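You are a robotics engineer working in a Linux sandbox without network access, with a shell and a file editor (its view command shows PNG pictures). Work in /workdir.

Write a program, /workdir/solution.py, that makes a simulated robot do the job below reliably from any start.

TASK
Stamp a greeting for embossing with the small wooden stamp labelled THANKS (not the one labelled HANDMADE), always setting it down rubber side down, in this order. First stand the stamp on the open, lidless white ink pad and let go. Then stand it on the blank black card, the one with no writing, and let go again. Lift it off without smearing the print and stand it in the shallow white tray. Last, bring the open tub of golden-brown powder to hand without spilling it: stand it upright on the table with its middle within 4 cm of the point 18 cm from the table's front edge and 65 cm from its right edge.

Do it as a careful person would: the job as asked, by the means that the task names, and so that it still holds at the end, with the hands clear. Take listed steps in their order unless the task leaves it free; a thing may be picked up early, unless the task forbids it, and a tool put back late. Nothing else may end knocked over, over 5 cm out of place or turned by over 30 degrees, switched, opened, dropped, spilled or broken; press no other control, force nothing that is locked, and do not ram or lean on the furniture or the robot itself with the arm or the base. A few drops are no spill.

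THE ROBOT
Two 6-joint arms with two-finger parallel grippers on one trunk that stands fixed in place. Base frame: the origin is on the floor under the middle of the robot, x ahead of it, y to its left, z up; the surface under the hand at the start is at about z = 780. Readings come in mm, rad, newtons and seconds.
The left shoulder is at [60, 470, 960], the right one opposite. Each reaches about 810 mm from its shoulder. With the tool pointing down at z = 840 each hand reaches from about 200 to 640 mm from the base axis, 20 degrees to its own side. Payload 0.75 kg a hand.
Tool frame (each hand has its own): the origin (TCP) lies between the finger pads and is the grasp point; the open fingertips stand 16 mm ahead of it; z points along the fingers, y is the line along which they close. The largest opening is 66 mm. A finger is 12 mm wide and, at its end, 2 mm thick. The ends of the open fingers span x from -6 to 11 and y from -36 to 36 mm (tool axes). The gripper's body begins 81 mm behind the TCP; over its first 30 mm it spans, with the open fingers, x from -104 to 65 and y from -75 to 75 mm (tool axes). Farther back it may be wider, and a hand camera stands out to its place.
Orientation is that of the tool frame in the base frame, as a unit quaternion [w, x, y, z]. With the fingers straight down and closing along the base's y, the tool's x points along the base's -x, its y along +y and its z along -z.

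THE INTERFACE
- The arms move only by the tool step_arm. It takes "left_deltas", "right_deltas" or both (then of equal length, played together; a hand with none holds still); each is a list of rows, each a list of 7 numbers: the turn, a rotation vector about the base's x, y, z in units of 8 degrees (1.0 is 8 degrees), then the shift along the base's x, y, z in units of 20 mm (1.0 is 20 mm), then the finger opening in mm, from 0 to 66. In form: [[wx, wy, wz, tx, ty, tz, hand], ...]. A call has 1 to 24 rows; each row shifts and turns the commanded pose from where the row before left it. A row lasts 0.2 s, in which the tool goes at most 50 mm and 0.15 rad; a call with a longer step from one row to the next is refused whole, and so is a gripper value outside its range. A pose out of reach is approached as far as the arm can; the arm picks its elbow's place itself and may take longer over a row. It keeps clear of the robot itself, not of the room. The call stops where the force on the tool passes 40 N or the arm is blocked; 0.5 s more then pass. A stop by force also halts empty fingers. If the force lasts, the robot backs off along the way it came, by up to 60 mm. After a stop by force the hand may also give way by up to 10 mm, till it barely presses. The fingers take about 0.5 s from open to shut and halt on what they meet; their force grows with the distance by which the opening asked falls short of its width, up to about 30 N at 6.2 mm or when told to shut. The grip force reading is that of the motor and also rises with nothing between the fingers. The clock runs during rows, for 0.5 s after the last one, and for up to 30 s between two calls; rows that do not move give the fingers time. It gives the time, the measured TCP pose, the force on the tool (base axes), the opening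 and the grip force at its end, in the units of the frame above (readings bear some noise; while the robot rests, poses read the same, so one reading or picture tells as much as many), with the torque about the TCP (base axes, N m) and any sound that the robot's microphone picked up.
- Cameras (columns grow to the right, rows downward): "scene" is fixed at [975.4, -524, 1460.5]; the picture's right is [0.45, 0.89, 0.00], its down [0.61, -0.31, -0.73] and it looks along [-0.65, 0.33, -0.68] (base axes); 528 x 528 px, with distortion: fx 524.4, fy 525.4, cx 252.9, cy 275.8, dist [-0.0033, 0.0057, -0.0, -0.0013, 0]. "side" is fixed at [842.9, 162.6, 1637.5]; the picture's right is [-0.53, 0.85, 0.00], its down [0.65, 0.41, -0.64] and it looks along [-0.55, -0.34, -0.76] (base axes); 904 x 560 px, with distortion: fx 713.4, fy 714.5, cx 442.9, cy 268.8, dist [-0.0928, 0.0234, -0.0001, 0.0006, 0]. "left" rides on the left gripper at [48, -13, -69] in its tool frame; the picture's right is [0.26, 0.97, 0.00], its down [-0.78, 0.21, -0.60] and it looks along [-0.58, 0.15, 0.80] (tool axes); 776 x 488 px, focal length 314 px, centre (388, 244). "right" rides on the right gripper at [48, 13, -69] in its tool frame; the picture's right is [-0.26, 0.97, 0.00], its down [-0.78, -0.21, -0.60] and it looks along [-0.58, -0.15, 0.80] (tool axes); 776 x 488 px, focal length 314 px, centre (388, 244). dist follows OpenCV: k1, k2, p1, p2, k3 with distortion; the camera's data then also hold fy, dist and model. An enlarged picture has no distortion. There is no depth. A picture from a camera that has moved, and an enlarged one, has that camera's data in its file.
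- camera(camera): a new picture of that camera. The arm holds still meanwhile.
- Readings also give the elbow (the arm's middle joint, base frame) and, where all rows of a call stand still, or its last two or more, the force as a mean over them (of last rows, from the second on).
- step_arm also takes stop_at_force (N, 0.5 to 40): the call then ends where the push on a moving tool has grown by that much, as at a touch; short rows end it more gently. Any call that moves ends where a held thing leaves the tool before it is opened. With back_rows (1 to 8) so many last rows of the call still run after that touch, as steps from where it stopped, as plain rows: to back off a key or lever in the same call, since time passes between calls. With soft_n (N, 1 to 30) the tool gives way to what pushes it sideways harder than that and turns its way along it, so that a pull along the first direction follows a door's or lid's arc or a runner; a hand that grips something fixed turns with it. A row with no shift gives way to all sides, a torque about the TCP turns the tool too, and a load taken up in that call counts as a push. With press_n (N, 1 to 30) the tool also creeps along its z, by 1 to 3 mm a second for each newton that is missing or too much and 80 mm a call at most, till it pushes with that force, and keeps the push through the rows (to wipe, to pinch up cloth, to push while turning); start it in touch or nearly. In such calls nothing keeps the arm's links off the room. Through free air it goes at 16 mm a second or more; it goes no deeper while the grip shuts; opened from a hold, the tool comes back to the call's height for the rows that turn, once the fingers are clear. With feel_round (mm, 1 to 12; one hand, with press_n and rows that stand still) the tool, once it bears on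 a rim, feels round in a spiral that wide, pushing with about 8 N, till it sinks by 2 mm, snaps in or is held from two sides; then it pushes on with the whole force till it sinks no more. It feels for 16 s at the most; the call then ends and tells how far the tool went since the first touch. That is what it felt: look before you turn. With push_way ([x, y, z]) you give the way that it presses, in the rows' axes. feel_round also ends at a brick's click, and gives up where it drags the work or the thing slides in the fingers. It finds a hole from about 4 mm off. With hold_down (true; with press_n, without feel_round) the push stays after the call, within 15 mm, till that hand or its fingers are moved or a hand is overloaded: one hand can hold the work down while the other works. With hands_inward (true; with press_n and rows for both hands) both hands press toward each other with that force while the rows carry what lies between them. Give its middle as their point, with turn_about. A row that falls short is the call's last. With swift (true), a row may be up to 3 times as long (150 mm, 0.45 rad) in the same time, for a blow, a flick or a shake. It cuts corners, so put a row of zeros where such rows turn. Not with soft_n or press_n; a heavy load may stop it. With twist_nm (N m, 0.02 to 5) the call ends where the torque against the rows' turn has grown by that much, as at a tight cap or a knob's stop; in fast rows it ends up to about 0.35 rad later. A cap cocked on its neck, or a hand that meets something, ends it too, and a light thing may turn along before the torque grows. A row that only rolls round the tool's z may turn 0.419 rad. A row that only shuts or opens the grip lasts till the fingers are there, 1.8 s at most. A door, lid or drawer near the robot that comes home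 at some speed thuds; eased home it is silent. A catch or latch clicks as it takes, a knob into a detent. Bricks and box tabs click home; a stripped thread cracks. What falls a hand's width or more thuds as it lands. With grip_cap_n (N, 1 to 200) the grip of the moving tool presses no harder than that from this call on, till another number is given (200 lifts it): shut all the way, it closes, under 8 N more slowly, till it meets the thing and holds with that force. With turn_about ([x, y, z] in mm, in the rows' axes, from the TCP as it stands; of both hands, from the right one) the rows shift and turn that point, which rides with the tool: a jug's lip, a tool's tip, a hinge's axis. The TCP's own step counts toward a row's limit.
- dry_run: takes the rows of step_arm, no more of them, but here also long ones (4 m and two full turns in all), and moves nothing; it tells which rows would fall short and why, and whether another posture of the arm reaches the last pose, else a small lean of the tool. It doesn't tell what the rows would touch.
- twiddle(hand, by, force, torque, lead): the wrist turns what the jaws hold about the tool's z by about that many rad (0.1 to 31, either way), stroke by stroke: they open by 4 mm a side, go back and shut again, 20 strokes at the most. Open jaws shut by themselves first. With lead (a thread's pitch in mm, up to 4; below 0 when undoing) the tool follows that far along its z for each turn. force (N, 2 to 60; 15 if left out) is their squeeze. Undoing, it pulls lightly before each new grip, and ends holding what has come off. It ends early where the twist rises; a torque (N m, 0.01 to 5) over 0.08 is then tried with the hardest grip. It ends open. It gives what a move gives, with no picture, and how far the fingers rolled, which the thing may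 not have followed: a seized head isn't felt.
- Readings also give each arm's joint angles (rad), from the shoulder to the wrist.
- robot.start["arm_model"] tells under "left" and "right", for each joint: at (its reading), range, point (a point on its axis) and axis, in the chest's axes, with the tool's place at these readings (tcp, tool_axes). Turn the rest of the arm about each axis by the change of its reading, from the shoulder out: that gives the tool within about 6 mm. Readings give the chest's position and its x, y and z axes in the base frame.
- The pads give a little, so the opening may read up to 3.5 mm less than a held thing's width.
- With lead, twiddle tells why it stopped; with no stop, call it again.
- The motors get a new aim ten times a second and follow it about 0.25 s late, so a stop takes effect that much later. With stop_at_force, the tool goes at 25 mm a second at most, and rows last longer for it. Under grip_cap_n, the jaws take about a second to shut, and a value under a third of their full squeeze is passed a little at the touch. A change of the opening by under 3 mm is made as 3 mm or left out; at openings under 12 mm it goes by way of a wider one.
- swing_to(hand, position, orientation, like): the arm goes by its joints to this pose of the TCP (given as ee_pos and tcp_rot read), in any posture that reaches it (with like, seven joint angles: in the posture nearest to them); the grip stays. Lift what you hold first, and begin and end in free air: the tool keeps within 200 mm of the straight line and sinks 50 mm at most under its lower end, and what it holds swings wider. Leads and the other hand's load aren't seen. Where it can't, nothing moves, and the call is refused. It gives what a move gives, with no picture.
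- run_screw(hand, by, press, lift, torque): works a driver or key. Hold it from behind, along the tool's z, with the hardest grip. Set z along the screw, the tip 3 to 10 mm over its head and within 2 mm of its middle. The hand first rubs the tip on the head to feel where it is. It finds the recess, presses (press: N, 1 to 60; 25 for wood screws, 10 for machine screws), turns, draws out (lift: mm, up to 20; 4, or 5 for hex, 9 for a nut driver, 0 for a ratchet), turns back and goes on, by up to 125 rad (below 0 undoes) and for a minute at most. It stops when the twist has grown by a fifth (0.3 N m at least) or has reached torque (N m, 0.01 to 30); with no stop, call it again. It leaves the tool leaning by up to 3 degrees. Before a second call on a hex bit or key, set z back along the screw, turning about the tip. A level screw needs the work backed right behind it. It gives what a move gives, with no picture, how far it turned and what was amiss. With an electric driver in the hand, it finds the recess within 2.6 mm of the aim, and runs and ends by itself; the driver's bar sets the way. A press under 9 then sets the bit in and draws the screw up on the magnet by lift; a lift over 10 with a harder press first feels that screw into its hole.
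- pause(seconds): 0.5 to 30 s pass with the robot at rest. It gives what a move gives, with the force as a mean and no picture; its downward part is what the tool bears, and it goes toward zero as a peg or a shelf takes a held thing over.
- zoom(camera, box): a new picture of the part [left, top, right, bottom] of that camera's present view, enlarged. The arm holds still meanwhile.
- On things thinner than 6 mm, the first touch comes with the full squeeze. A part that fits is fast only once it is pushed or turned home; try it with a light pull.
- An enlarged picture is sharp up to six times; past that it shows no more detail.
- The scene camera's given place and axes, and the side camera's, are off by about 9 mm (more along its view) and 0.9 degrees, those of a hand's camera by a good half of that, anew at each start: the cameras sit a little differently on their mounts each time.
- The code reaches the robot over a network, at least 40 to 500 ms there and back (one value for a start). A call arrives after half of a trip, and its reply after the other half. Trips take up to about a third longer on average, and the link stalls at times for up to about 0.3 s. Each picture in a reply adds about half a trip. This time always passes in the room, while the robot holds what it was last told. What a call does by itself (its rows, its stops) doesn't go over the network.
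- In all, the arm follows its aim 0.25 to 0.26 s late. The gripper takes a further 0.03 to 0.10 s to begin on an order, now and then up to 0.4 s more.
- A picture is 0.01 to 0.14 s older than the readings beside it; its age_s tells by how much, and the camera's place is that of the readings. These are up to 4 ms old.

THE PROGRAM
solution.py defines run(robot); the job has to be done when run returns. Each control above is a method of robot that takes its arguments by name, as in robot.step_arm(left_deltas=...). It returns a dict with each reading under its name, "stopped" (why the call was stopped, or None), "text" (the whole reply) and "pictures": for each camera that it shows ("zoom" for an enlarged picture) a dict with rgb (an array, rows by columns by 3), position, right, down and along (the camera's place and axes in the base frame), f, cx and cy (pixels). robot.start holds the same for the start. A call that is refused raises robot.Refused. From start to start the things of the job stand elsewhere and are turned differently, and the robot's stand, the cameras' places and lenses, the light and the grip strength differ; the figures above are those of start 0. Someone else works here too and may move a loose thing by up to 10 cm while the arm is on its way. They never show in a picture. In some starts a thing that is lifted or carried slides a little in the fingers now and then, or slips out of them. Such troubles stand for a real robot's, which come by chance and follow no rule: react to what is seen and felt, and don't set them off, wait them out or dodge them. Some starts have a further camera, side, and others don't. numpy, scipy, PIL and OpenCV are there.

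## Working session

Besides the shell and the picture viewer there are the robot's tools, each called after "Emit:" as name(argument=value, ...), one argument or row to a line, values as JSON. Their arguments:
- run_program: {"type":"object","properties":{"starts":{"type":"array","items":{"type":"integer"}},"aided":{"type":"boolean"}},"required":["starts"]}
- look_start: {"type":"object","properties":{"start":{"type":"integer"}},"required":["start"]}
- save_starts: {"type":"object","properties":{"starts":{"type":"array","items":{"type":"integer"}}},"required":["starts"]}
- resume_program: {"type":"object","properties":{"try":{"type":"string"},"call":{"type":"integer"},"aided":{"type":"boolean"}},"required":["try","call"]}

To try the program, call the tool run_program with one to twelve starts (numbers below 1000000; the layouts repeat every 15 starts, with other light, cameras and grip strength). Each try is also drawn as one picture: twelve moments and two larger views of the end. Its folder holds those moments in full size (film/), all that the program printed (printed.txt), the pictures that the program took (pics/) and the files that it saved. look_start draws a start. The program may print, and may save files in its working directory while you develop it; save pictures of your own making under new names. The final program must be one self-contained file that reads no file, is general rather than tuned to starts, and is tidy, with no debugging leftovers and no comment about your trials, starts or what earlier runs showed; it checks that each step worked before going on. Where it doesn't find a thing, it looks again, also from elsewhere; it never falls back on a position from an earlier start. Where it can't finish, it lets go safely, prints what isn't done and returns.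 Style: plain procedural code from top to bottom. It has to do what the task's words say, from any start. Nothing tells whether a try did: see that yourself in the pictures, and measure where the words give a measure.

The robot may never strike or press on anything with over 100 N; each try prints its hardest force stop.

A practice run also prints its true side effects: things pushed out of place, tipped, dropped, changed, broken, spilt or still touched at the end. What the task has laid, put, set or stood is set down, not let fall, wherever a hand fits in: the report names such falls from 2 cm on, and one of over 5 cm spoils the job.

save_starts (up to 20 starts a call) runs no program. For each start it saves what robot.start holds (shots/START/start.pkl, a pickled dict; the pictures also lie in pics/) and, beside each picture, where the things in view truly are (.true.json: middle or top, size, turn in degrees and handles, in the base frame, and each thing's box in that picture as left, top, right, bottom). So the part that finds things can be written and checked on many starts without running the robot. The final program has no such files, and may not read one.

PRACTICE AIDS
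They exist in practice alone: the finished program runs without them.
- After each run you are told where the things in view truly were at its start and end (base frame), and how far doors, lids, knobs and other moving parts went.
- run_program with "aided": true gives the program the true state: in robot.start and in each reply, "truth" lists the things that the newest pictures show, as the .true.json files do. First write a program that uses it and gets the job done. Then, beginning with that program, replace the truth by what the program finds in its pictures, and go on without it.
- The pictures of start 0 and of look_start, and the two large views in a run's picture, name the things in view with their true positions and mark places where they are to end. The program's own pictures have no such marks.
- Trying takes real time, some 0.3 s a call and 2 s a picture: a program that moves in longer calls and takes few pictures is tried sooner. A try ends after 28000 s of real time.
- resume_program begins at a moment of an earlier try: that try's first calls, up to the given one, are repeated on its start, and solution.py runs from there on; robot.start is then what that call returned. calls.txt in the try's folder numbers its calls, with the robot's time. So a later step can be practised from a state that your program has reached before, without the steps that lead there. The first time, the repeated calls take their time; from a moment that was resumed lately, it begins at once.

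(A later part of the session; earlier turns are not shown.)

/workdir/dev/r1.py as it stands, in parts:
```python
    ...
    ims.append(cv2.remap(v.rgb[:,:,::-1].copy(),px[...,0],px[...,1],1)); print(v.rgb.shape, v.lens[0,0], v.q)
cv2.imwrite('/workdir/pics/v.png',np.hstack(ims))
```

Emit:
run_program(
  starts=[105,106,107,108,109,110,111,112],
)

```text
start 105: the program ran to its end; ended at 383 s after 213 calls; force stops 0; side effects: none; picture: runs/027_start105/film.png
truly, at the start (base frame, mm): thanks wood stamp middle [398.0, -374.0, 793.0], turned -87.0 degrees; clear ink pad middle [306.0, -257.0, 787.0], turned -61.0 degrees; blank black card middle [400.0, -120.0, 780.0], its own corners [[365.0, -81.0, 780.0], [369.0, -163.0, 780.0], [435.0, -159.0, 780.0], [431.0, -77.0, 780.0]], 100% lying open; powder catch tray middle [332.0, 49.0, 791.0], turned -5.0 degrees; champagne powder tub middle [648.0, -350.0, 807.0], turned -72.0 degrees; table front strip top [375.0, -250.0, 780.0], turned -90.0 degrees; thank you stamp middle [600.0, 19.0, 788.0], turned -90.0 degrees; love stamp middle [618.0, 27.0, 788.0], turned -90.0 degrees; big dandelion stamp middle [629.0, -31.0, 788.0], turned -90.0 degrees; second dandelion stamp middle [630.0, -12.0, 788.0], turned -90.0 degrees; powder spoon middle [550.0, -635.0, 787.0], turned 82.0 degrees; clear stamp sheet middle [658.0, 17.0, 786.0], turned -66.0 degrees; left clip middle [632.0, -302.0, 822.0], turned to 62.0 degrees (shut 0.0, open 95.0); blank cream card middle [565.0, 250.0, 780.0], its own corners [[535.0, 297.0, 780.0], [529.0, 207.0, 780.0], [595.0, 203.0, 780.0], [601.0, 293.0, 780.0]], 100% lying open; right clip middle [665.0, -400.0, 816.0], turned to 96.0 degrees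 (shut 0.0, open 95.0); wish stamp middle [676.0, 51.0, 788.0], turned -90.0 degrees
truly, at the end (base frame, mm): thanks wood stamp middle [331.0, 51.0, 797.0], turned 25.0 degrees; clear ink pad middle [307.0, -257.0, 787.0], turned -61.0 degrees; blank black card middle [400.0, -120.0, 780.0], its own corners [[365.0, -81.0, 780.0], [369.0, -162.0, 780.0], [435.0, -159.0, 780.0], [431.0, -77.0, 780.0]], 100% lying open; powder catch tray middle [332.0, 49.0, 791.0], turned -5.0 degrees; champagne powder tub middle [418.0, -402.0, 801.0], turned -71.0 degrees; table front strip top [375.0, -250.0, 780.0], turned -90.0 degrees; right clip middle [435.0, -452.0, 810.0], turned to 96.0 degrees (shut 0.0, open 95.0); left clip middle [402.0, -354.0, 816.0], turned to 62.0 degrees (shut 0.0, open 95.0); white gift tag middle [560.0, 475.0, 780.0], its own corners [[540.0, 505.0, 780.0], [533.0, 435.0, 780.0], [579.0, 431.0, 780.0], [585.0, 501.0, 780.0]], 100% lying open; kraft gift tag middle [560.0, 365.0, 780.0], its own corners [[535.0, 391.0, 780.0], [540.0, 321.0, 780.0], [586.0, 325.0, 780.0], [581.0, 395.0, 780.0]], 100% lying open; powder spoon middle [550.0, -635.0, 787.0], turned 82.0 degrees; blank cream card middle [565.0, 250.0, 780.0], its own corners [[535.0, 297.0, 780.0], [529.0, 207.0, 780.0], [595.0, 203.0, 780.0], [601.0, 293.0, 780.0]], 100% lying open; handmade wood stamp middle [660.0, 450.0, 793.0], turned -98.0 degrees; coral ink lid middle [670.0, 250.0, 793.0], turned -94.0 degrees; heat tool switch middle [626.0, -754.0, 835.0], slid to 0.0 (shut 0.0, open 8.0)
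truly, parts that move: left clip turns from 0 (shut) to 95 (open) degrees: 62 at the start, 62 to 62 on the way, 62 at the end; right clip turns from 0 (shut) to 95 (open) degrees: 96 at the start, 96 to 96 on the way, 96 at the end; heat tool switch slides from 0 (shut) to 8 (open) mm: 0 at the start, 0 to 0 on the way, 0 at the end
All steps are done.

start 106: the program ran to its end; ended at 347 s after 200 calls; force stops 0; side effects: none; picture: runs/027_start106/film.png
truly, at the start (base frame, mm): thanks wood stamp middle [438.0, -215.0, 793.0], turned 27.0 degrees; clear ink pad middle [312.0, -153.0, 787.0], turned -86.0 degrees; blank black card middle [350.0, -20.0, 780.0], its own corners [[315.0, 19.0, 780.0], [319.0, -63.0, 780.0], [385.0, -59.0, 780.0], [381.0, 23.0, 780.0]], 100% lying open; powder catch tray middle [332.0, 186.0, 791.0], turned 155.0 degrees; champagne powder tub middle [547.0, -239.0, 807.0], turned 116.0 degrees; table front strip top [325.0, -150.0, 780.0], turned -90.0 degrees; left clip middle [569.0, -285.0, 822.0], turned to 62.0 degrees (shut 0.0, open 95.0); thank you stamp middle [550.0, 119.0, 788.0], turned -90.0 degrees; right clip middle [524.0, -192.0, 816.0], turned to 96.0 degrees (shut 0.0, open 95.0); love stamp middle [568.0, 127.0, 788.0], turned -90.0 degrees; big dandelion stamp middle [579.0, 69.0, 788.0], turned -90.0 degrees; second dandelion stamp middle [580.0, 88.0, 788.0], turned -90.0 degrees; powder spoon middle [500.0, -535.0, 787.0], turned 82.0 degrees; clear stamp sheet middle [608.0, 117.0, 786.0], turned -66.0 degrees; wish stamp middle [626.0, 151.0, 788.0], turned -90.0 degrees; sage ink lid middle [620.0, 235.0, 793.0], turned -85.0 degrees
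truly, at the end (base frame, mm): thanks wood stamp middle [331.0, 189.0, 797.0], turned -55.0 degrees; clear ink pad middle [312.0, -153.0, 787.0], turned -86.0 degrees; blank black card middle [350.0, -19.0, 780.0], its own corners [[315.0, 20.0, 780.0], [319.0, -62.0, 780.0], [385.0, -59.0, 780.0], [381.0, 23.0, 780.0]], 100% lying open; powder catch tray middle [332.0, 186.0, 791.0], turned 155.0 degrees; champagne powder tub middle [389.0, -300.0, 801.0], turned 116.0 degrees; table front strip top [325.0, -150.0, 780.0], turned -90.0 degrees; left clip middle [411.0, -346.0, 816.0], turned to 62.0 degrees (shut 0.0, open 95.0); powder spoon middle [500.0, -535.0, 787.0], turned 82.0 degrees; right clip middle [366.0, -253.0, 810.0], turned to 96.0 degrees (shut 0.0, open 95.0); kraft gift tag middle [510.0, 465.0, 780.0], its own corners [[485.0, 491.0, 780.0], [490.0, 421.0, 780.0], [536.0, 425.0, 780.0], [531.0, 495.0, 780.0]], 100% lying open; blank cream card middle [515.0, 350.0, 780.0], its own corners [[485.0, 397.0, 780.0], [479.0, 307.0, 780.0], [545.0, 303.0, 780.0], [551.0, 393.0, 780.0]], 100% lying open; white gift tag middle [510.0, 575.0, 780.0], its own corners [[490.0, 605.0, 780.0], [483.0, 535.0, 780.0], [529.0, 531.0, 780.0], [535.0, 601.0, 780.0]], 100% lying open; heat tool switch middle [576.0, -654.0, 835.0], slid to 0.0 (shut 0.0, open 8.0); heat tool middle [575.0, -651.0, 805.0], turned -82.0 degrees; fine brush middle [485.0, -710.0, 785.0], turned -88.0 degrees; coral ink lid middle [620.0, 350.0, 793.0], turned -94.0 degrees
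truly, parts that move: left clip turns from 0 (shut) to 95 (open) degrees: 62 at the start, 62 to 62 on the way, 62 at the end; right clip turns from 0 (shut) to 95 (open) degrees: 96 at the start, 96 to 96 on the way, 96 at the end; heat tool switch slides from 0 (shut) to 8 (open) mm: 0 at the start, 0 to 0 on the way, 0 at the end
All steps are done.

start 107: the program ran to its end; ended at 365 s after 228 calls; force stops 0; side effects: none; picture: runs/027_start107/film.png
truly, at the start (base frame, mm): thanks wood stamp middle [408.0, -272.0, 793.0], turned -96.0 degrees; clear ink pad middle [285.0, -282.0, 787.0], turned -85.0 degrees; blank black card middle [400.0, -120.0, 780.0], its own corners [[365.0, -81.0, 780.0], [369.0, -163.0, 780.0], [435.0, -159.0, 780.0], [431.0, -77.0, 780.0]], 100% lying open; powder catch tray middle [329.0, 140.0, 791.0], turned 29.0 degrees; champagne powder tub middle [660.0, -341.0, 807.0], turned 36.0 degrees; table front strip top [375.0, -250.0, 780.0], turned -90.0 degrees; thank you stamp middle [600.0, 19.0, 788.0], turned -90.0 degrees; love stamp middle [618.0, 27.0, 788.0], turned -90.0 degrees; big dandelion stamp middle [629.0, -31.0, 788.0], turned -90.0 degrees; left clip middle [619.0, -370.0, 822.0], turned to 62.0 degrees (shut 0.0, open 95.0); second dandelion stamp middle [630.0, -12.0, 788.0], turned -90.0 degrees; hello stamp middle [639.0, 41.0, 788.0], turned -90.0 degrees; clear stamp sheet middle [658.0, 17.0, 786.0], turned -66.0 degrees; powder spoon middle [550.0, -635.0, 787.0], turned 82.0 degrees; puffball stamp middle [683.0, -18.0, 788.0], turned -90.0 degrees; wish stamp middle [676.0, 51.0, 788.0], turned -90.0 degrees
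truly, at the end (base frame, mm): thanks wood stamp middle [331.0, 135.0, 797.0], turned 58.0 degrees; clear ink pad middle [285.0, -282.0, 787.0], turned -84.0 degrees; blank black card middle [399.0, -119.0, 780.0], its own corners [[364.0, -80.0, 780.0], [369.0, -162.0, 780.0], [435.0, -158.0, 780.0], [430.0, -76.0, 780.0]], 100% lying open; powder catch tray middle [329.0, 141.0, 791.0], turned 29.0 degrees; champagne powder tub middle [420.0, -399.0, 801.0], turned 5.0 degrees; table front strip top [375.0, -250.0, 780.0], turned -90.0 degrees; left clip middle [369.0, -404.0, 816.0], turned to 62.0 degrees (shut 0.0, open 95.0); right clip middle [472.0, -394.0, 810.0], turned to 96.0 degrees (shut 0.0, open 95.0); white gift tag middle [560.0, 475.0, 780.0], its own corners [[540.0, 505.0, 780.0], [533.0, 435.0, 780.0], [579.0, 431.0, 780.0], [585.0, 501.0, 780.0]], 100% lying open; kraft gift tag middle [560.0, 365.0, 780.0], its own corners [[535.0, 391.0, 780.0], [540.0, 321.0, 780.0], [586.0, 325.0, 780.0], [581.0, 395.0, 780.0]], 100% lying open; powder spoon middle [550.0, -635.0, 787.0], turned 82.0 degrees; blank cream card middle [565.0, 250.0, 780.0], its own corners [[535.0, 297.0, 780.0], [529.0, 207.0, 780.0], [595.0, 203.0, 780.0], [601.0, 293.0, 780.0]], 100% lying open; handmade wood stamp middle [660.0, 450.0, 793.0], turned -98.0 degrees; coral ink lid middle [670.0, 250.0, 793.0], turned -94.0 degrees; heat tool switch middle [626.0, -754.0, 835.0], slid to 0.0 (shut 0.0, open 8.0); coral ink pad middle [670.0, 250.0, 787.0], turned -94.0 degrees
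truly, parts that move: left clip turns from 0 (shut) to 95 (open) degrees: 62 at the start, 62 to 62 on the way, 62 at the end; heat tool switch slides from 0 (shut) to 8 (open) mm: 0 at the start, 0 to 0 on the way, 0 at the end; right clip turns from 0 (shut) to 95 (open) degrees: 96 at the start, 96 to 96 on the way, 96 at the end
All steps are done.

start 108: the program ran to its end; ended at 400 s after 239 calls; force stops 0; side effects: none; picture: runs/027_start108/film.png
truly, at the start (base frame, mm): thanks wood stamp middle [433.0, -294.0, 793.0], turned -20.0 degrees; clear ink pad middle [371.0, -175.0, 787.0], turned -94.0 degrees; blank black card middle [450.0, -70.0, 780.0], its own corners [[415.0, -31.0, 780.0], [419.0, -113.0, 780.0], [485.0, -109.0, 780.0], [481.0, -27.0, 780.0]], 100% lying open; powder catch tray middle [386.0, 133.0, 791.0], turned -175.0 degrees; champagne powder tub middle [685.0, -322.0, 807.0], turned 163.0 degrees; table front strip top [425.0, -200.0, 780.0], turned -90.0 degrees; right clip middle [635.0, -307.0, 816.0], turned to 96.0 degrees (shut 0.0, open 95.0); thank you stamp middle [650.0, 69.0, 788.0], turned -90.0 degrees; powder spoon middle [600.0, -585.0, 787.0], turned 82.0 degrees; left clip middle [734.0, -337.0, 822.0], turned to 62.0 degrees (shut 0.0, open 95.0); big dandelion stamp middle [679.0, 19.0, 788.0], turned -90.0 degrees; second dandelion stamp middle [680.0, 38.0, 788.0], turned -90.0 degrees
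truly, at the end (base frame, mm): thanks wood stamp middle [394.0, 134.0, 797.0], turned 95.0 degrees; clear ink pad middle [373.0, -174.0, 787.0], turned -94.0 degrees; blank black card middle [447.0, -70.0, 780.0], its own corners [[420.0, -24.0, 780.0], [409.0, -106.0, 780.0], [474.0, -115.0, 780.0], [486.0, -34.0, 780.0]], 100% lying open; powder catch tray middle [386.0, 133.0, 791.0], turned -175.0 degrees; champagne powder tub middle [468.0, -356.0, 801.0], turned 133.0 degrees; table front strip top [425.0, -200.0, 780.0], turned -90.0 degrees; left clip middle [503.0, -393.0, 816.0], turned to 62.0 degrees (shut 0.0, open 95.0); right clip middle [432.0, -318.0, 810.0], turned to 96.0 degrees (shut 0.0, open 95.0); kraft gift tag middle [610.0, 415.0, 780.0], its own corners [[585.0, 441.0, 780.0], [590.0, 371.0, 780.0], [636.0, 375.0, 780.0], [631.0, 445.0, 780.0]], 100% lying open; powder spoon middle [600.0, -585.0, 787.0], turned 82.0 degrees; white gift tag middle [610.0, 525.0, 780.0], its own corners [[590.0, 555.0, 780.0], [583.0, 485.0, 780.0], [629.0, 481.0, 780.0], [635.0, 551.0, 780.0]], 100% lying open; blank cream card middle [615.0, 300.0, 780.0], its own corners [[585.0, 347.0, 780.0], [579.0, 257.0, 780.0], [645.0, 253.0, 780.0], [651.0, 343.0, 780.0]], 100% lying open; handmade wood stamp middle [710.0, 500.0, 793.0], turned -98.0 degrees
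truly, parts that move: right clip turns from 0 (shut) to 95 (open) degrees: 96 at the start, 96 to 96 on the way, 96 at the end; left clip turns from 0 (shut) to 95 (open) degrees: 62 at the start, 62 to 62 on the way, 62 at the end; heat tool switch slides from 0 (shut) to 8 (open) mm: 0 at the start, 0 to 0 on the way, 0 at the end
All steps are done.

start 109: the program ran to its end; ended at 362 s after 215 calls; force stops 0; side effects: none; picture: runs/027_start109/film.png
truly, at the start (base frame, mm): thanks wood stamp middle [489.0, -222.0, 793.0], turned -13.0 degrees; clear ink pad middle [340.0, -116.0, 787.0], turned 66.0 degrees; blank black card middle [450.0, -70.0, 780.0], its own corners [[415.0, -31.0, 780.0], [419.0, -113.0, 780.0], [485.0, -109.0, 780.0], [481.0, -27.0, 780.0]], 100% lying open; powder catch tray middle [465.0, 160.0, 791.0], turned 68.0 degrees; champagne powder tub middle [689.0, -335.0, 807.0], turned 151.0 degrees; table front strip top [425.0, -200.0, 780.0], turned -90.0 degrees; right clip middle [643.0, -309.0, 816.0], turned to 96.0 degrees (shut 0.0, open 95.0); thank you stamp middle [650.0, 69.0, 788.0], turned -90.0 degrees; love stamp middle [668.0, 77.0, 788.0], turned -90.0 degrees; big dandelion stamp middle [679.0, 19.0, 788.0], turned -90.0 degrees; powder spoon middle [600.0, -585.0, 787.0], turned 82.0 degrees; second dandelion stamp middle [680.0, 38.0, 788.0], turned -90.0 degrees; left clip middle [733.0, -360.0, 822.0], turned to 62.0 degrees (shut 0.0, open 95.0); clear stamp sheet middle [708.0, 67.0, 786.0], turned -66.0 degrees; wish stamp middle [726.0, 101.0, 788.0], turned -90.0 degrees; blank cream card middle [615.0, 300.0, 780.0], its own corners [[585.0, 347.0, 780.0], [579.0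, 257.0, 780.0], [645.0, 253.0, 780.0], [651.0, 343.0, 780.0]], 100% lying open
truly, at the end (base frame, mm): thanks wood stamp middle [465.0, 163.0, 797.0], turned -81.0 degrees; clear ink pad middle [340.0, -116.0, 787.0], turned 66.0 degrees; blank black card middle [450.0, -70.0, 780.0], its own corners [[414.0, -31.0, 780.0], [419.0, -112.0, 780.0], [485.0, -109.0, 780.0], [480.0, -27.0, 780.0]], 100% lying open; powder catch tray middle [465.0, 160.0, 791.0], turned 68.0 degrees; champagne powder tub middle [473.0, -348.0, 801.0], turned 120.0 degrees; table front strip top [425.0, -200.0, 780.0], turned -90.0 degrees; left clip middle [498.0, -392.0, 816.0], turned to 62.0 degrees (shut 0.0, open 95.0); right clip middle [446.0, -303.0, 810.0], turned to 96.0 degrees (shut 0.0, open 95.0); kraft gift tag middle [610.0, 415.0, 780.0], its own corners [[585.0, 441.0, 780.0], [590.0, 371.0, 780.0], [636.0, 375.0, 780.0], [631.0, 445.0, 780.0]], 100% lying open; powder spoon middle [600.0, -585.0, 787.0], turned 82.0 degrees; white gift tag middle [610.0, 525.0, 780.0], its own corners [[590.0, 555.0, 780.0], [583.0, 485.0, 780.0], [629.0, 481.0, 780.0], [635.0, 551.0, 780.0]], 100% lying open; blank cream card middle [615.0, 300.0, 780.0], its own corners [[585.0, 347.0, 780.0], [579.0, 257.0, 780.0], [645.0, 253.0, 780.0], [651.0, 343.0, 780.0]], 100% lying open; handmade wood stamp middle [710.0, 500.0, 793.0], turned -98.0 degrees
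truly, parts that move: right clip turns from 0 (shut) to 95 (open) degrees: 96 at the start, 96 to 96 on the way, 96 at the end; left clip turns from 0 (shut) to 95 (open) degrees: 62 at the start, 62 to 62 on the way, 62 at the end; heat tool switch slides from 0 (shut) to 8 (open) mm: 0 at the start, 0 to 0 on the way, 0 at the end
All steps are done.

start 110: the program ran to its end; ended at 308 s after 218 calls; force stops 0; side effects: none; picture: runs/027_start110/film.png
truly, at the start (base frame, mm): thanks wood stamp middle [494.0, -236.0, 793.0], turned -15.0 degrees; clear ink pad middle [289.0, -323.0, 787.0], turned 179.0 degrees; blank black card middle [400.0, -120.0, 780.0], its own corners [[365.0, -81.0, 780.0], [369.0, -163.0, 780.0], [435.0, -159.0, 780.0], [431.0, -77.0, 780.0]], 100% lying open; powder catch tray middle [314.0, 30.0, 791.0], turned -101.0 degrees; champagne powder tub middle [667.0, -381.0, 807.0], turned 71.0 degrees; table front strip top [375.0, -250.0, 780.0], turned -90.0 degrees; thank you stamp middle [600.0, 19.0, 788.0], turned -90.0 degrees; love stamp middle [618.0, 27.0, 788.0], turned -90.0 degrees; big dandelion stamp middle [629.0, -31.0, 788.0], turned -90.0 degrees; second dandelion stamp middle [630.0, -12.0, 788.0], turned -90.0 degrees; powder spoon middle [550.0, -635.0, 787.0], turned 82.0 degrees; clear stamp sheet middle [658.0, 17.0, 786.0], turned -66.0 degrees; left clip middle [651.0, -429.0, 822.0], turned to 62.0 degrees (shut 0.0, open 95.0); wish stamp middle [676.0, 51.0, 788.0], turned -90.0 degrees; blank cream card middle [565.0, 250.0, 780.0], its own corners [[535.0, 297.0, 780.0], [529.0, 207.0, 780.0], [595.0, 203.0, 780.0], [601.0, 293.0, 780.0]], 100% lying open
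truly, at the end (base frame, mm): thanks wood stamp middle [317.0, 31.0, 797.0], turned -72.0 degrees; clear ink pad middle [289.0, -323.0, 787.0], turned 179.0 degrees; blank black card middle [400.0, -119.0, 780.0], its own corners [[366.0, -80.0, 780.0], [369.0, -161.0, 780.0], [435.0, -159.0, 780.0], [432.0, -77.0, 780.0]], 100% lying open; powder catch tray middle [314.0, 30.0, 791.0], turned -102.0 degrees; champagne powder tub middle [420.0, -399.0, 801.0], turned 72.0 degrees; table front strip top [375.0, -250.0, 780.0], turned -90.0 degrees; left clip middle [404.0, -448.0, 816.0], turned to 62.0 degrees (shut 0.0, open 95.0); right clip middle [436.0, -349.0, 810.0], turned to 96.0 degrees (shut 0.0, open 95.0); white gift tag middle [560.0, 475.0, 780.0], its own corners [[540.0, 505.0, 780.0], [533.0, 435.0, 780.0], [579.0, 431.0, 780.0], [585.0, 501.0, 780.0]], 100% lying open; kraft gift tag middle [560.0, 365.0, 780.0], its own corners [[535.0, 391.0, 780.0], [540.0, 321.0, 780.0], [586.0, 325.0, 780.0], [581.0, 395.0, 780.0]], 100% lying open; powder spoon middle [550.0, -635.0, 787.0], turned 82.0 degrees; blank cream card middle [565.0, 250.0, 780.0], its own corners [[535.0, 297.0, 780.0], [529.0, 207.0, 780.0], [595.0, 203.0, 780.0], [601.0, 293.0, 780.0]], 100% lying open; handmade wood stamp middle [660.0, 450.0, 793.0], turned -98.0 degrees; coral ink lid middle [670.0, 250.0, 793.0], turned -94.0 degrees; heat tool switch middle [626.0, -754.0, 835.0], slid to 0.0 (shut 0.0, open 8.0); coral ink pad middle [670.0, 250.0, 787.0], turned -94.0 degrees
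truly, parts that move: left clip turns from 0 (shut) to 95 (open) degrees: 62 at the start, 62 to 62 on the way, 62 at the end; right clip turns from 0 (shut) to 95 (open) degrees: 96 at the start, 96 to 96 on the way, 96 at the end; heat tool switch slides from 0 (shut) to 8 (open) mm: 0 at the start, 0 to 0 on the way, 0 at the end
All steps are done.

start 111: the program ran to its end; ended at 313 s after 205 calls; force stops 0; side effects: none; picture: runs/027_start111/film.png
truly, at the start (base frame, mm): thanks wood stamp middle [418.0, -335.0, 793.0], turned -12.0 degrees; clear ink pad middle [273.0, -234.0, 787.0], turned -179.0 degrees; blank black card middle [350.0, -70.0, 780.0], its own corners [[315.0, -31.0, 780.0], [319.0, -113.0, 780.0], [385.0, -109.0, 780.0], [381.0, -27.0, 780.0]], 100% lying open; powder catch tray middle [373.0, 109.0, 791.0], turned 72.0 degrees; champagne powder tub middle [630.0, -327.0, 807.0], turned -17.0 degrees; table front strip top [325.0, -200.0, 780.0], turned -90.0 degrees; thank you stamp middle [550.0, 69.0, 788.0], turned -90.0 degrees; love stamp middle [568.0, 77.0, 788.0], turned -90.0 degrees; big dandelion stamp middle [579.0, 19.0, 788.0], turned -90.0 degrees; second dandelion stamp middle [580.0, 38.0, 788.0], turned -90.0 degrees; left clip middle [581.0, -313.0, 822.0], turned to 62.0 degrees (shut 0.0, open 95.0); powder spoon middle [500.0, -585.0, 787.0], turned 82.0 degrees; clear stamp sheet middle [608.0, 67.0, 786.0], turned -66.0 degrees; wish stamp middle [626.0, 101.0, 788.0], turned -90.0 degrees; sage ink lid middle [620.0, 185.0, 793.0], turned -85.0 degrees; sage ink pad middle [620.0, 185.0, 787.0], turned -85.0 degrees
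truly, at the end (base frame, mm): thanks wood stamp middle [375.0, 108.0, 797.0], turned -78.0 degrees; clear ink pad middle [273.0, -235.0, 787.0], turned -179.0 degrees; blank black card middle [350.0, -69.0, 780.0], its own corners [[316.0, -29.0, 780.0], [319.0, -111.0, 780.0], [385.0, -108.0, 780.0], [382.0, -27.0, 780.0]], 100% lying open; powder catch tray middle [373.0, 109.0, 791.0], turned 72.0 degrees; champagne powder tub middle [356.0, -348.0, 801.0], turned -62.0 degrees; table front strip top [325.0, -200.0, 780.0], turned -90.0 degrees; right clip middle [381.0, -394.0, 810.0], turned to 96.0 degrees (shut 0.0, open 95.0); left clip middle [332.0, -303.0, 816.0], turned to 62.0 degrees (shut 0.0, open 95.0); kraft gift tag middle [510.0, 415.0, 780.0], its own corners [[485.0, 441.0, 780.0], [490.0, 371.0, 780.0], [536.0, 375.0, 780.0], [531.0, 444.0, 780.0]], 100% lying open; powder spoon middle [500.0, -585.0, 787.0], turned 82.0 degrees; white gift tag middle [510.0, 525.0, 780.0], its own corners [[490.0, 555.0, 780.0], [484.0, 485.0, 780.0], [529.0, 481.0, 780.0], [535.0, 551.0, 780.0]], 100% lying open; blank cream card middle [515.0, 300.0, 780.0], its own corners [[485.0, 347.0, 780.0], [479.0, 257.0, 780.0], [545.0, 253.0, 780.0], [551.0, 342.0, 780.0]], 100% lying open; handmade wood stamp middle [610.0, 500.0, 793.0], turned -98.0 degrees; heat tool switch middle [575.0, -704.0, 835.0], slid to 0.0 (shut 0.0, open 8.0); coral ink lid middle [620.0, 300.0, 793.0], turned -94.0 degrees; coral ink pad middle [620.0, 300.0, 787.0], turned -94.0 degrees
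truly, parts that move: left clip turns from 0 (shut) to 95 (open) degrees: 62 at the start, 62 to 62 on the way, 62 at the end; right clip turns from 0 (shut) to 95 (open) degrees: 96 at the start, 96 to 96 on the way, 96 at the end; heat tool switch slides from 0 (shut) to 8 (open) mm: 0 at the start, 0 to 0 on the way, 0 at the end
All steps are done.

start 112: the program ran to its end; ended at 329 s after 208 calls; force stops 0; side effects: none; picture: runs/027_start112/film.png
truly, at the start (base frame, mm): thanks wood stamp middle [487.0, -324.0, 793.0], turned -13.0 degrees; clear ink pad middle [294.0, -235.0, 787.0], turned 24.0 degrees; blank black card middle [400.0, -120.0, 780.0], its own corners [[365.0, -81.0, 780.0], [369.0, -163.0, 780.0], [435.0, -159.0, 780.0], [431.0, -77.0, 780.0]], 100% lying open; powder catch tray middle [451.0, 66.0, 791.0], turned 73.0 degrees; champagne powder tub middle [623.0, -339.0, 807.0], turned 111.0 degrees; table front strip top [375.0, -250.0, 780.0], turned -90.0 degrees; right clip middle [604.0, -290.0, 816.0], turned to 96.0 degrees (shut 0.0, open 95.0); thank you stamp middle [600.0, 19.0, 788.0], turned -90.0 degrees; love stamp middle [618.0, 27.0, 788.0], turned -90.0 degrees; left clip middle [641.0, -386.0, 822.0], turned to 62.0 degrees (shut 0.0, open 95.0); big dandelion stamp middle [629.0, -31.0, 788.0], turned -90.0 degrees; second dandelion stamp middle [630.0, -12.0, 788.0], turned -90.0 degrees; clear stamp sheet middle [658.0, 17.0, 786.0], turned -66.0 degrees; powder spoon middle [550.0, -635.0, 787.0], turned 82.0 degrees; wish stamp middle [676.0, 51.0, 788.0], turned -90.0 degrees; blank cream card middle [565.0, 250.0, 780.0], its own corners [[535.0, 297.0, 780.0], [529.0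, 207.0, 780.0], [595.0, 203.0, 780.0], [601.0, 293.0, 780.0]], 100% lying open
truly, at the end (base frame, mm): thanks wood stamp middle [444.0, 37.0, 797.0], turned 72.0 degrees; clear ink pad middle [294.0, -235.0, 787.0], turned 24.0 degrees; blank black card middle [400.0, -119.0, 780.0], its own corners [[366.0, -80.0, 780.0], [369.0, -161.0, 780.0], [435.0, -159.0, 780.0], [431.0, -77.0, 780.0]], 100% lying open; powder catch tray middle [452.0, 67.0, 791.0], turned 73.0 degrees; champagne powder tub middle [421.0, -399.0, 801.0], turned 111.0 degrees; table front strip top [375.0, -250.0, 780.0], turned -90.0 degrees; left clip middle [439.0, -446.0, 816.0], turned to 62.0 degrees (shut 0.0, open 95.0); right clip middle [402.0, -350.0, 810.0], turned to 96.0 degrees (shut 0.0, open 95.0); white gift tag middle [560.0, 475.0, 780.0], its own corners [[540.0, 505.0, 780.0], [533.0, 435.0, 780.0], [579.0, 431.0, 780.0], [585.0, 501.0, 780.0]], 100% lying open; kraft gift tag middle [560.0, 365.0, 780.0], its own corners [[535.0, 391.0, 780.0], [540.0, 321.0, 780.0], [586.0, 325.0, 780.0], [581.0, 395.0, 780.0]], 100% lying open; powder spoon middle [550.0, -635.0, 787.0], turned 82.0 degrees; blank cream card middle [565.0, 250.0, 780.0], its own corners [[535.0, 297.0, 780.0], [529.0, 207.0, 780.0], [595.0, 203.0, 780.0], [601.0, 293.0, 780.0]], 100% lying open; handmade wood stamp middle [660.0, 450.0, 793.0], turned -98.0 degrees; heat tool switch middle [626.0, -754.0, 835.0], slid to 0.0 (shut 0.0, open 8.0); coral ink lid middle [670.0, 250.0, 793.0], turned -94.0 degrees
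truly, parts that move: right clip turns from 0 (shut) to 95 (open) degrees: 96 at the start, 96 to 96 on the way, 96 at the end; left clip turns from 0 (shut) to 95 (open) degrees: 62 at the start, 62 to 62 on the way, 62 at the end; heat tool switch slides from 0 (shut) to 8 (open) mm: 0 at the start, 0 to 0 on the way, 0 at the end
All steps are done.
```

```bash
cd /workdir/dev; cat ../runs/027_start108/pics/$(ls ../runs/027_start108/pics | grep json | sed -n 30p); echo; cat > chk.py <<'E'
# chk.py runs... : one row per run with the pictures taken from viewpoint height after the survey
import sys,glob,json,os,cv2,numpy as np
rows=[]
for run in sys.argv[1:]:
    run=run.rstrip('/').split('/')[-1]
    fs=sorted([f for f in glob.glob('/workdir/runs/%s/pics/*.json'%run) if 'true' not in f and not os.path.basename(f).startswith('000')],key=lambda f:int(os.path.basename(f).split('_')[0]))
    z=[json.load(open(f)) for f in fs]; key=[k for k in z[0] if 'pos' in k][0]; z=np.array([j[key][2] for j in z])
    first=int(np.argmax(z<900)); ims=[]
    for k in range(first,len(fs)):
        if z[k]>965:
            im=cv2.imread(fs[k][:-5]+'.png')[0:330,200:640]; im=cv2.resize(im,(192,144),interpolation=cv2.INTER_AREA)
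            cv2.putText(im,'%s:%s'%(run.split('start')[1],os.path.basename(fs[k]).split('_')[0]),(2,138),0,.45,(0,255,255),1); ims.append(im)
    for a in range(0,len(ims),10): rows.append(np.hstack((ims[a:a+10]+[np.zeros_like(ims[0])]*10)[:10]))
cv2.imwrite('/workdir/pics/v.png',np.vstack(rows))
E
python3 chk.py ../runs/027_start*
```

```text
{"position": [360.0, -204.0, 941.5], "right": [-0.9569, 0.2826, -0.0669], "down": [0.2096, 0.8313, 0.5149], "along": [0.2011, 0.4786, -0.8546], "f": 313.6, "cx": 388.0, "cy": 244.0, "age_s": 0.045}
```

View /workdir/pics/v.png

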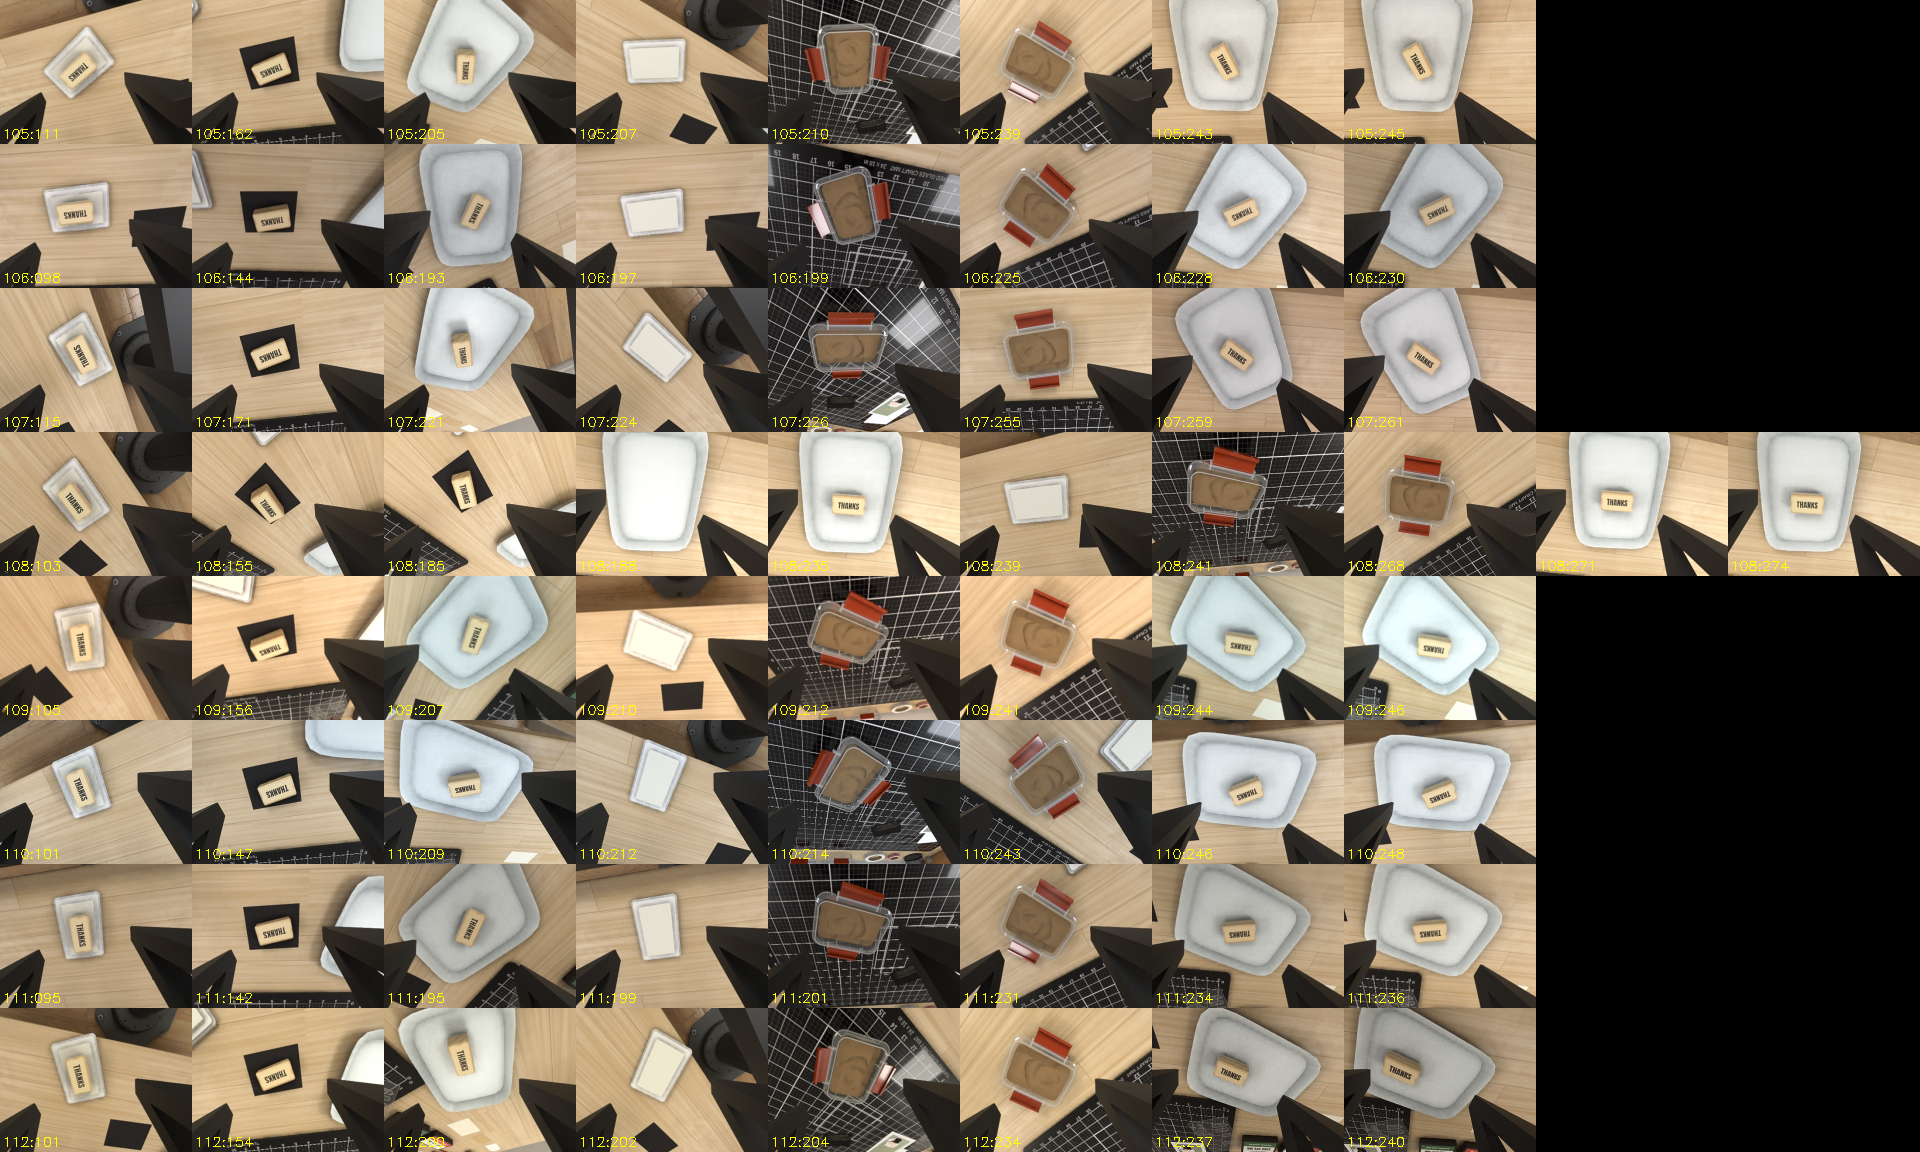

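```bash
cd /workdir/runs; grep -v -E 's (step_arm|camera)$' 027_start*/calls.txt | head; ls 027_start108/pics | grep png | tr '\n' ' ' | cut -c400-1100; cat > ../dev/pp.py <<'E'
# pp.py run from to : saved pictures by file number
import sys,glob,os,cv2,numpy as np
fs=[f for f in sorted(glob.glob('/workdir/runs/%s/pics/*.png'%sys.argv[1])) if int(sys.argv[2])<=int(os.path.basename(f).split('_')[0])<=int(sys.argv[3])]
ims=[]
for f in fs:
    im=cv2.resize(cv2.imread(f),(388,244),interpolation=cv2.INTER_AREA); cv2.putText(im,os.path.basename(f)[:-4],(2,238),0,.6,(0,255,255),1); ims.append(im)
ims+=[np.zeros_like(ims[0])]*(-len(ims)%4)
cv2.imwrite('/workdir/pics/v.png',np.vstack([np.hstack(ims[a:a+4]) for a in range(0,len(ims),4)]))
E
python3 ../dev/pp.py 027_start108 158 186
```

```text
8_right.png 103_right.png 106_right.png 108_right.png 111_right.png 113_right.png 123_right.png 127_right.png 131_right.png 133_right.png 135_right.png 137_right.png 139_right.png 141_right.png 144_right.png 146_right.png 150_right.png 155_right.png 159_right.png 161_right.png 164_right.png 166_right.png 176_right.png 181_right.png 185_right.png 188_left.png 193_left.png 195_left.png 197_left.png 199_left.png 201_left.png 214_left.png 222_left.png 232_left.png 235_left.png 239_right.png 241_right.png 244_right.png 246_right.png 268_right.png 271_left.png 274_left.png 
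```

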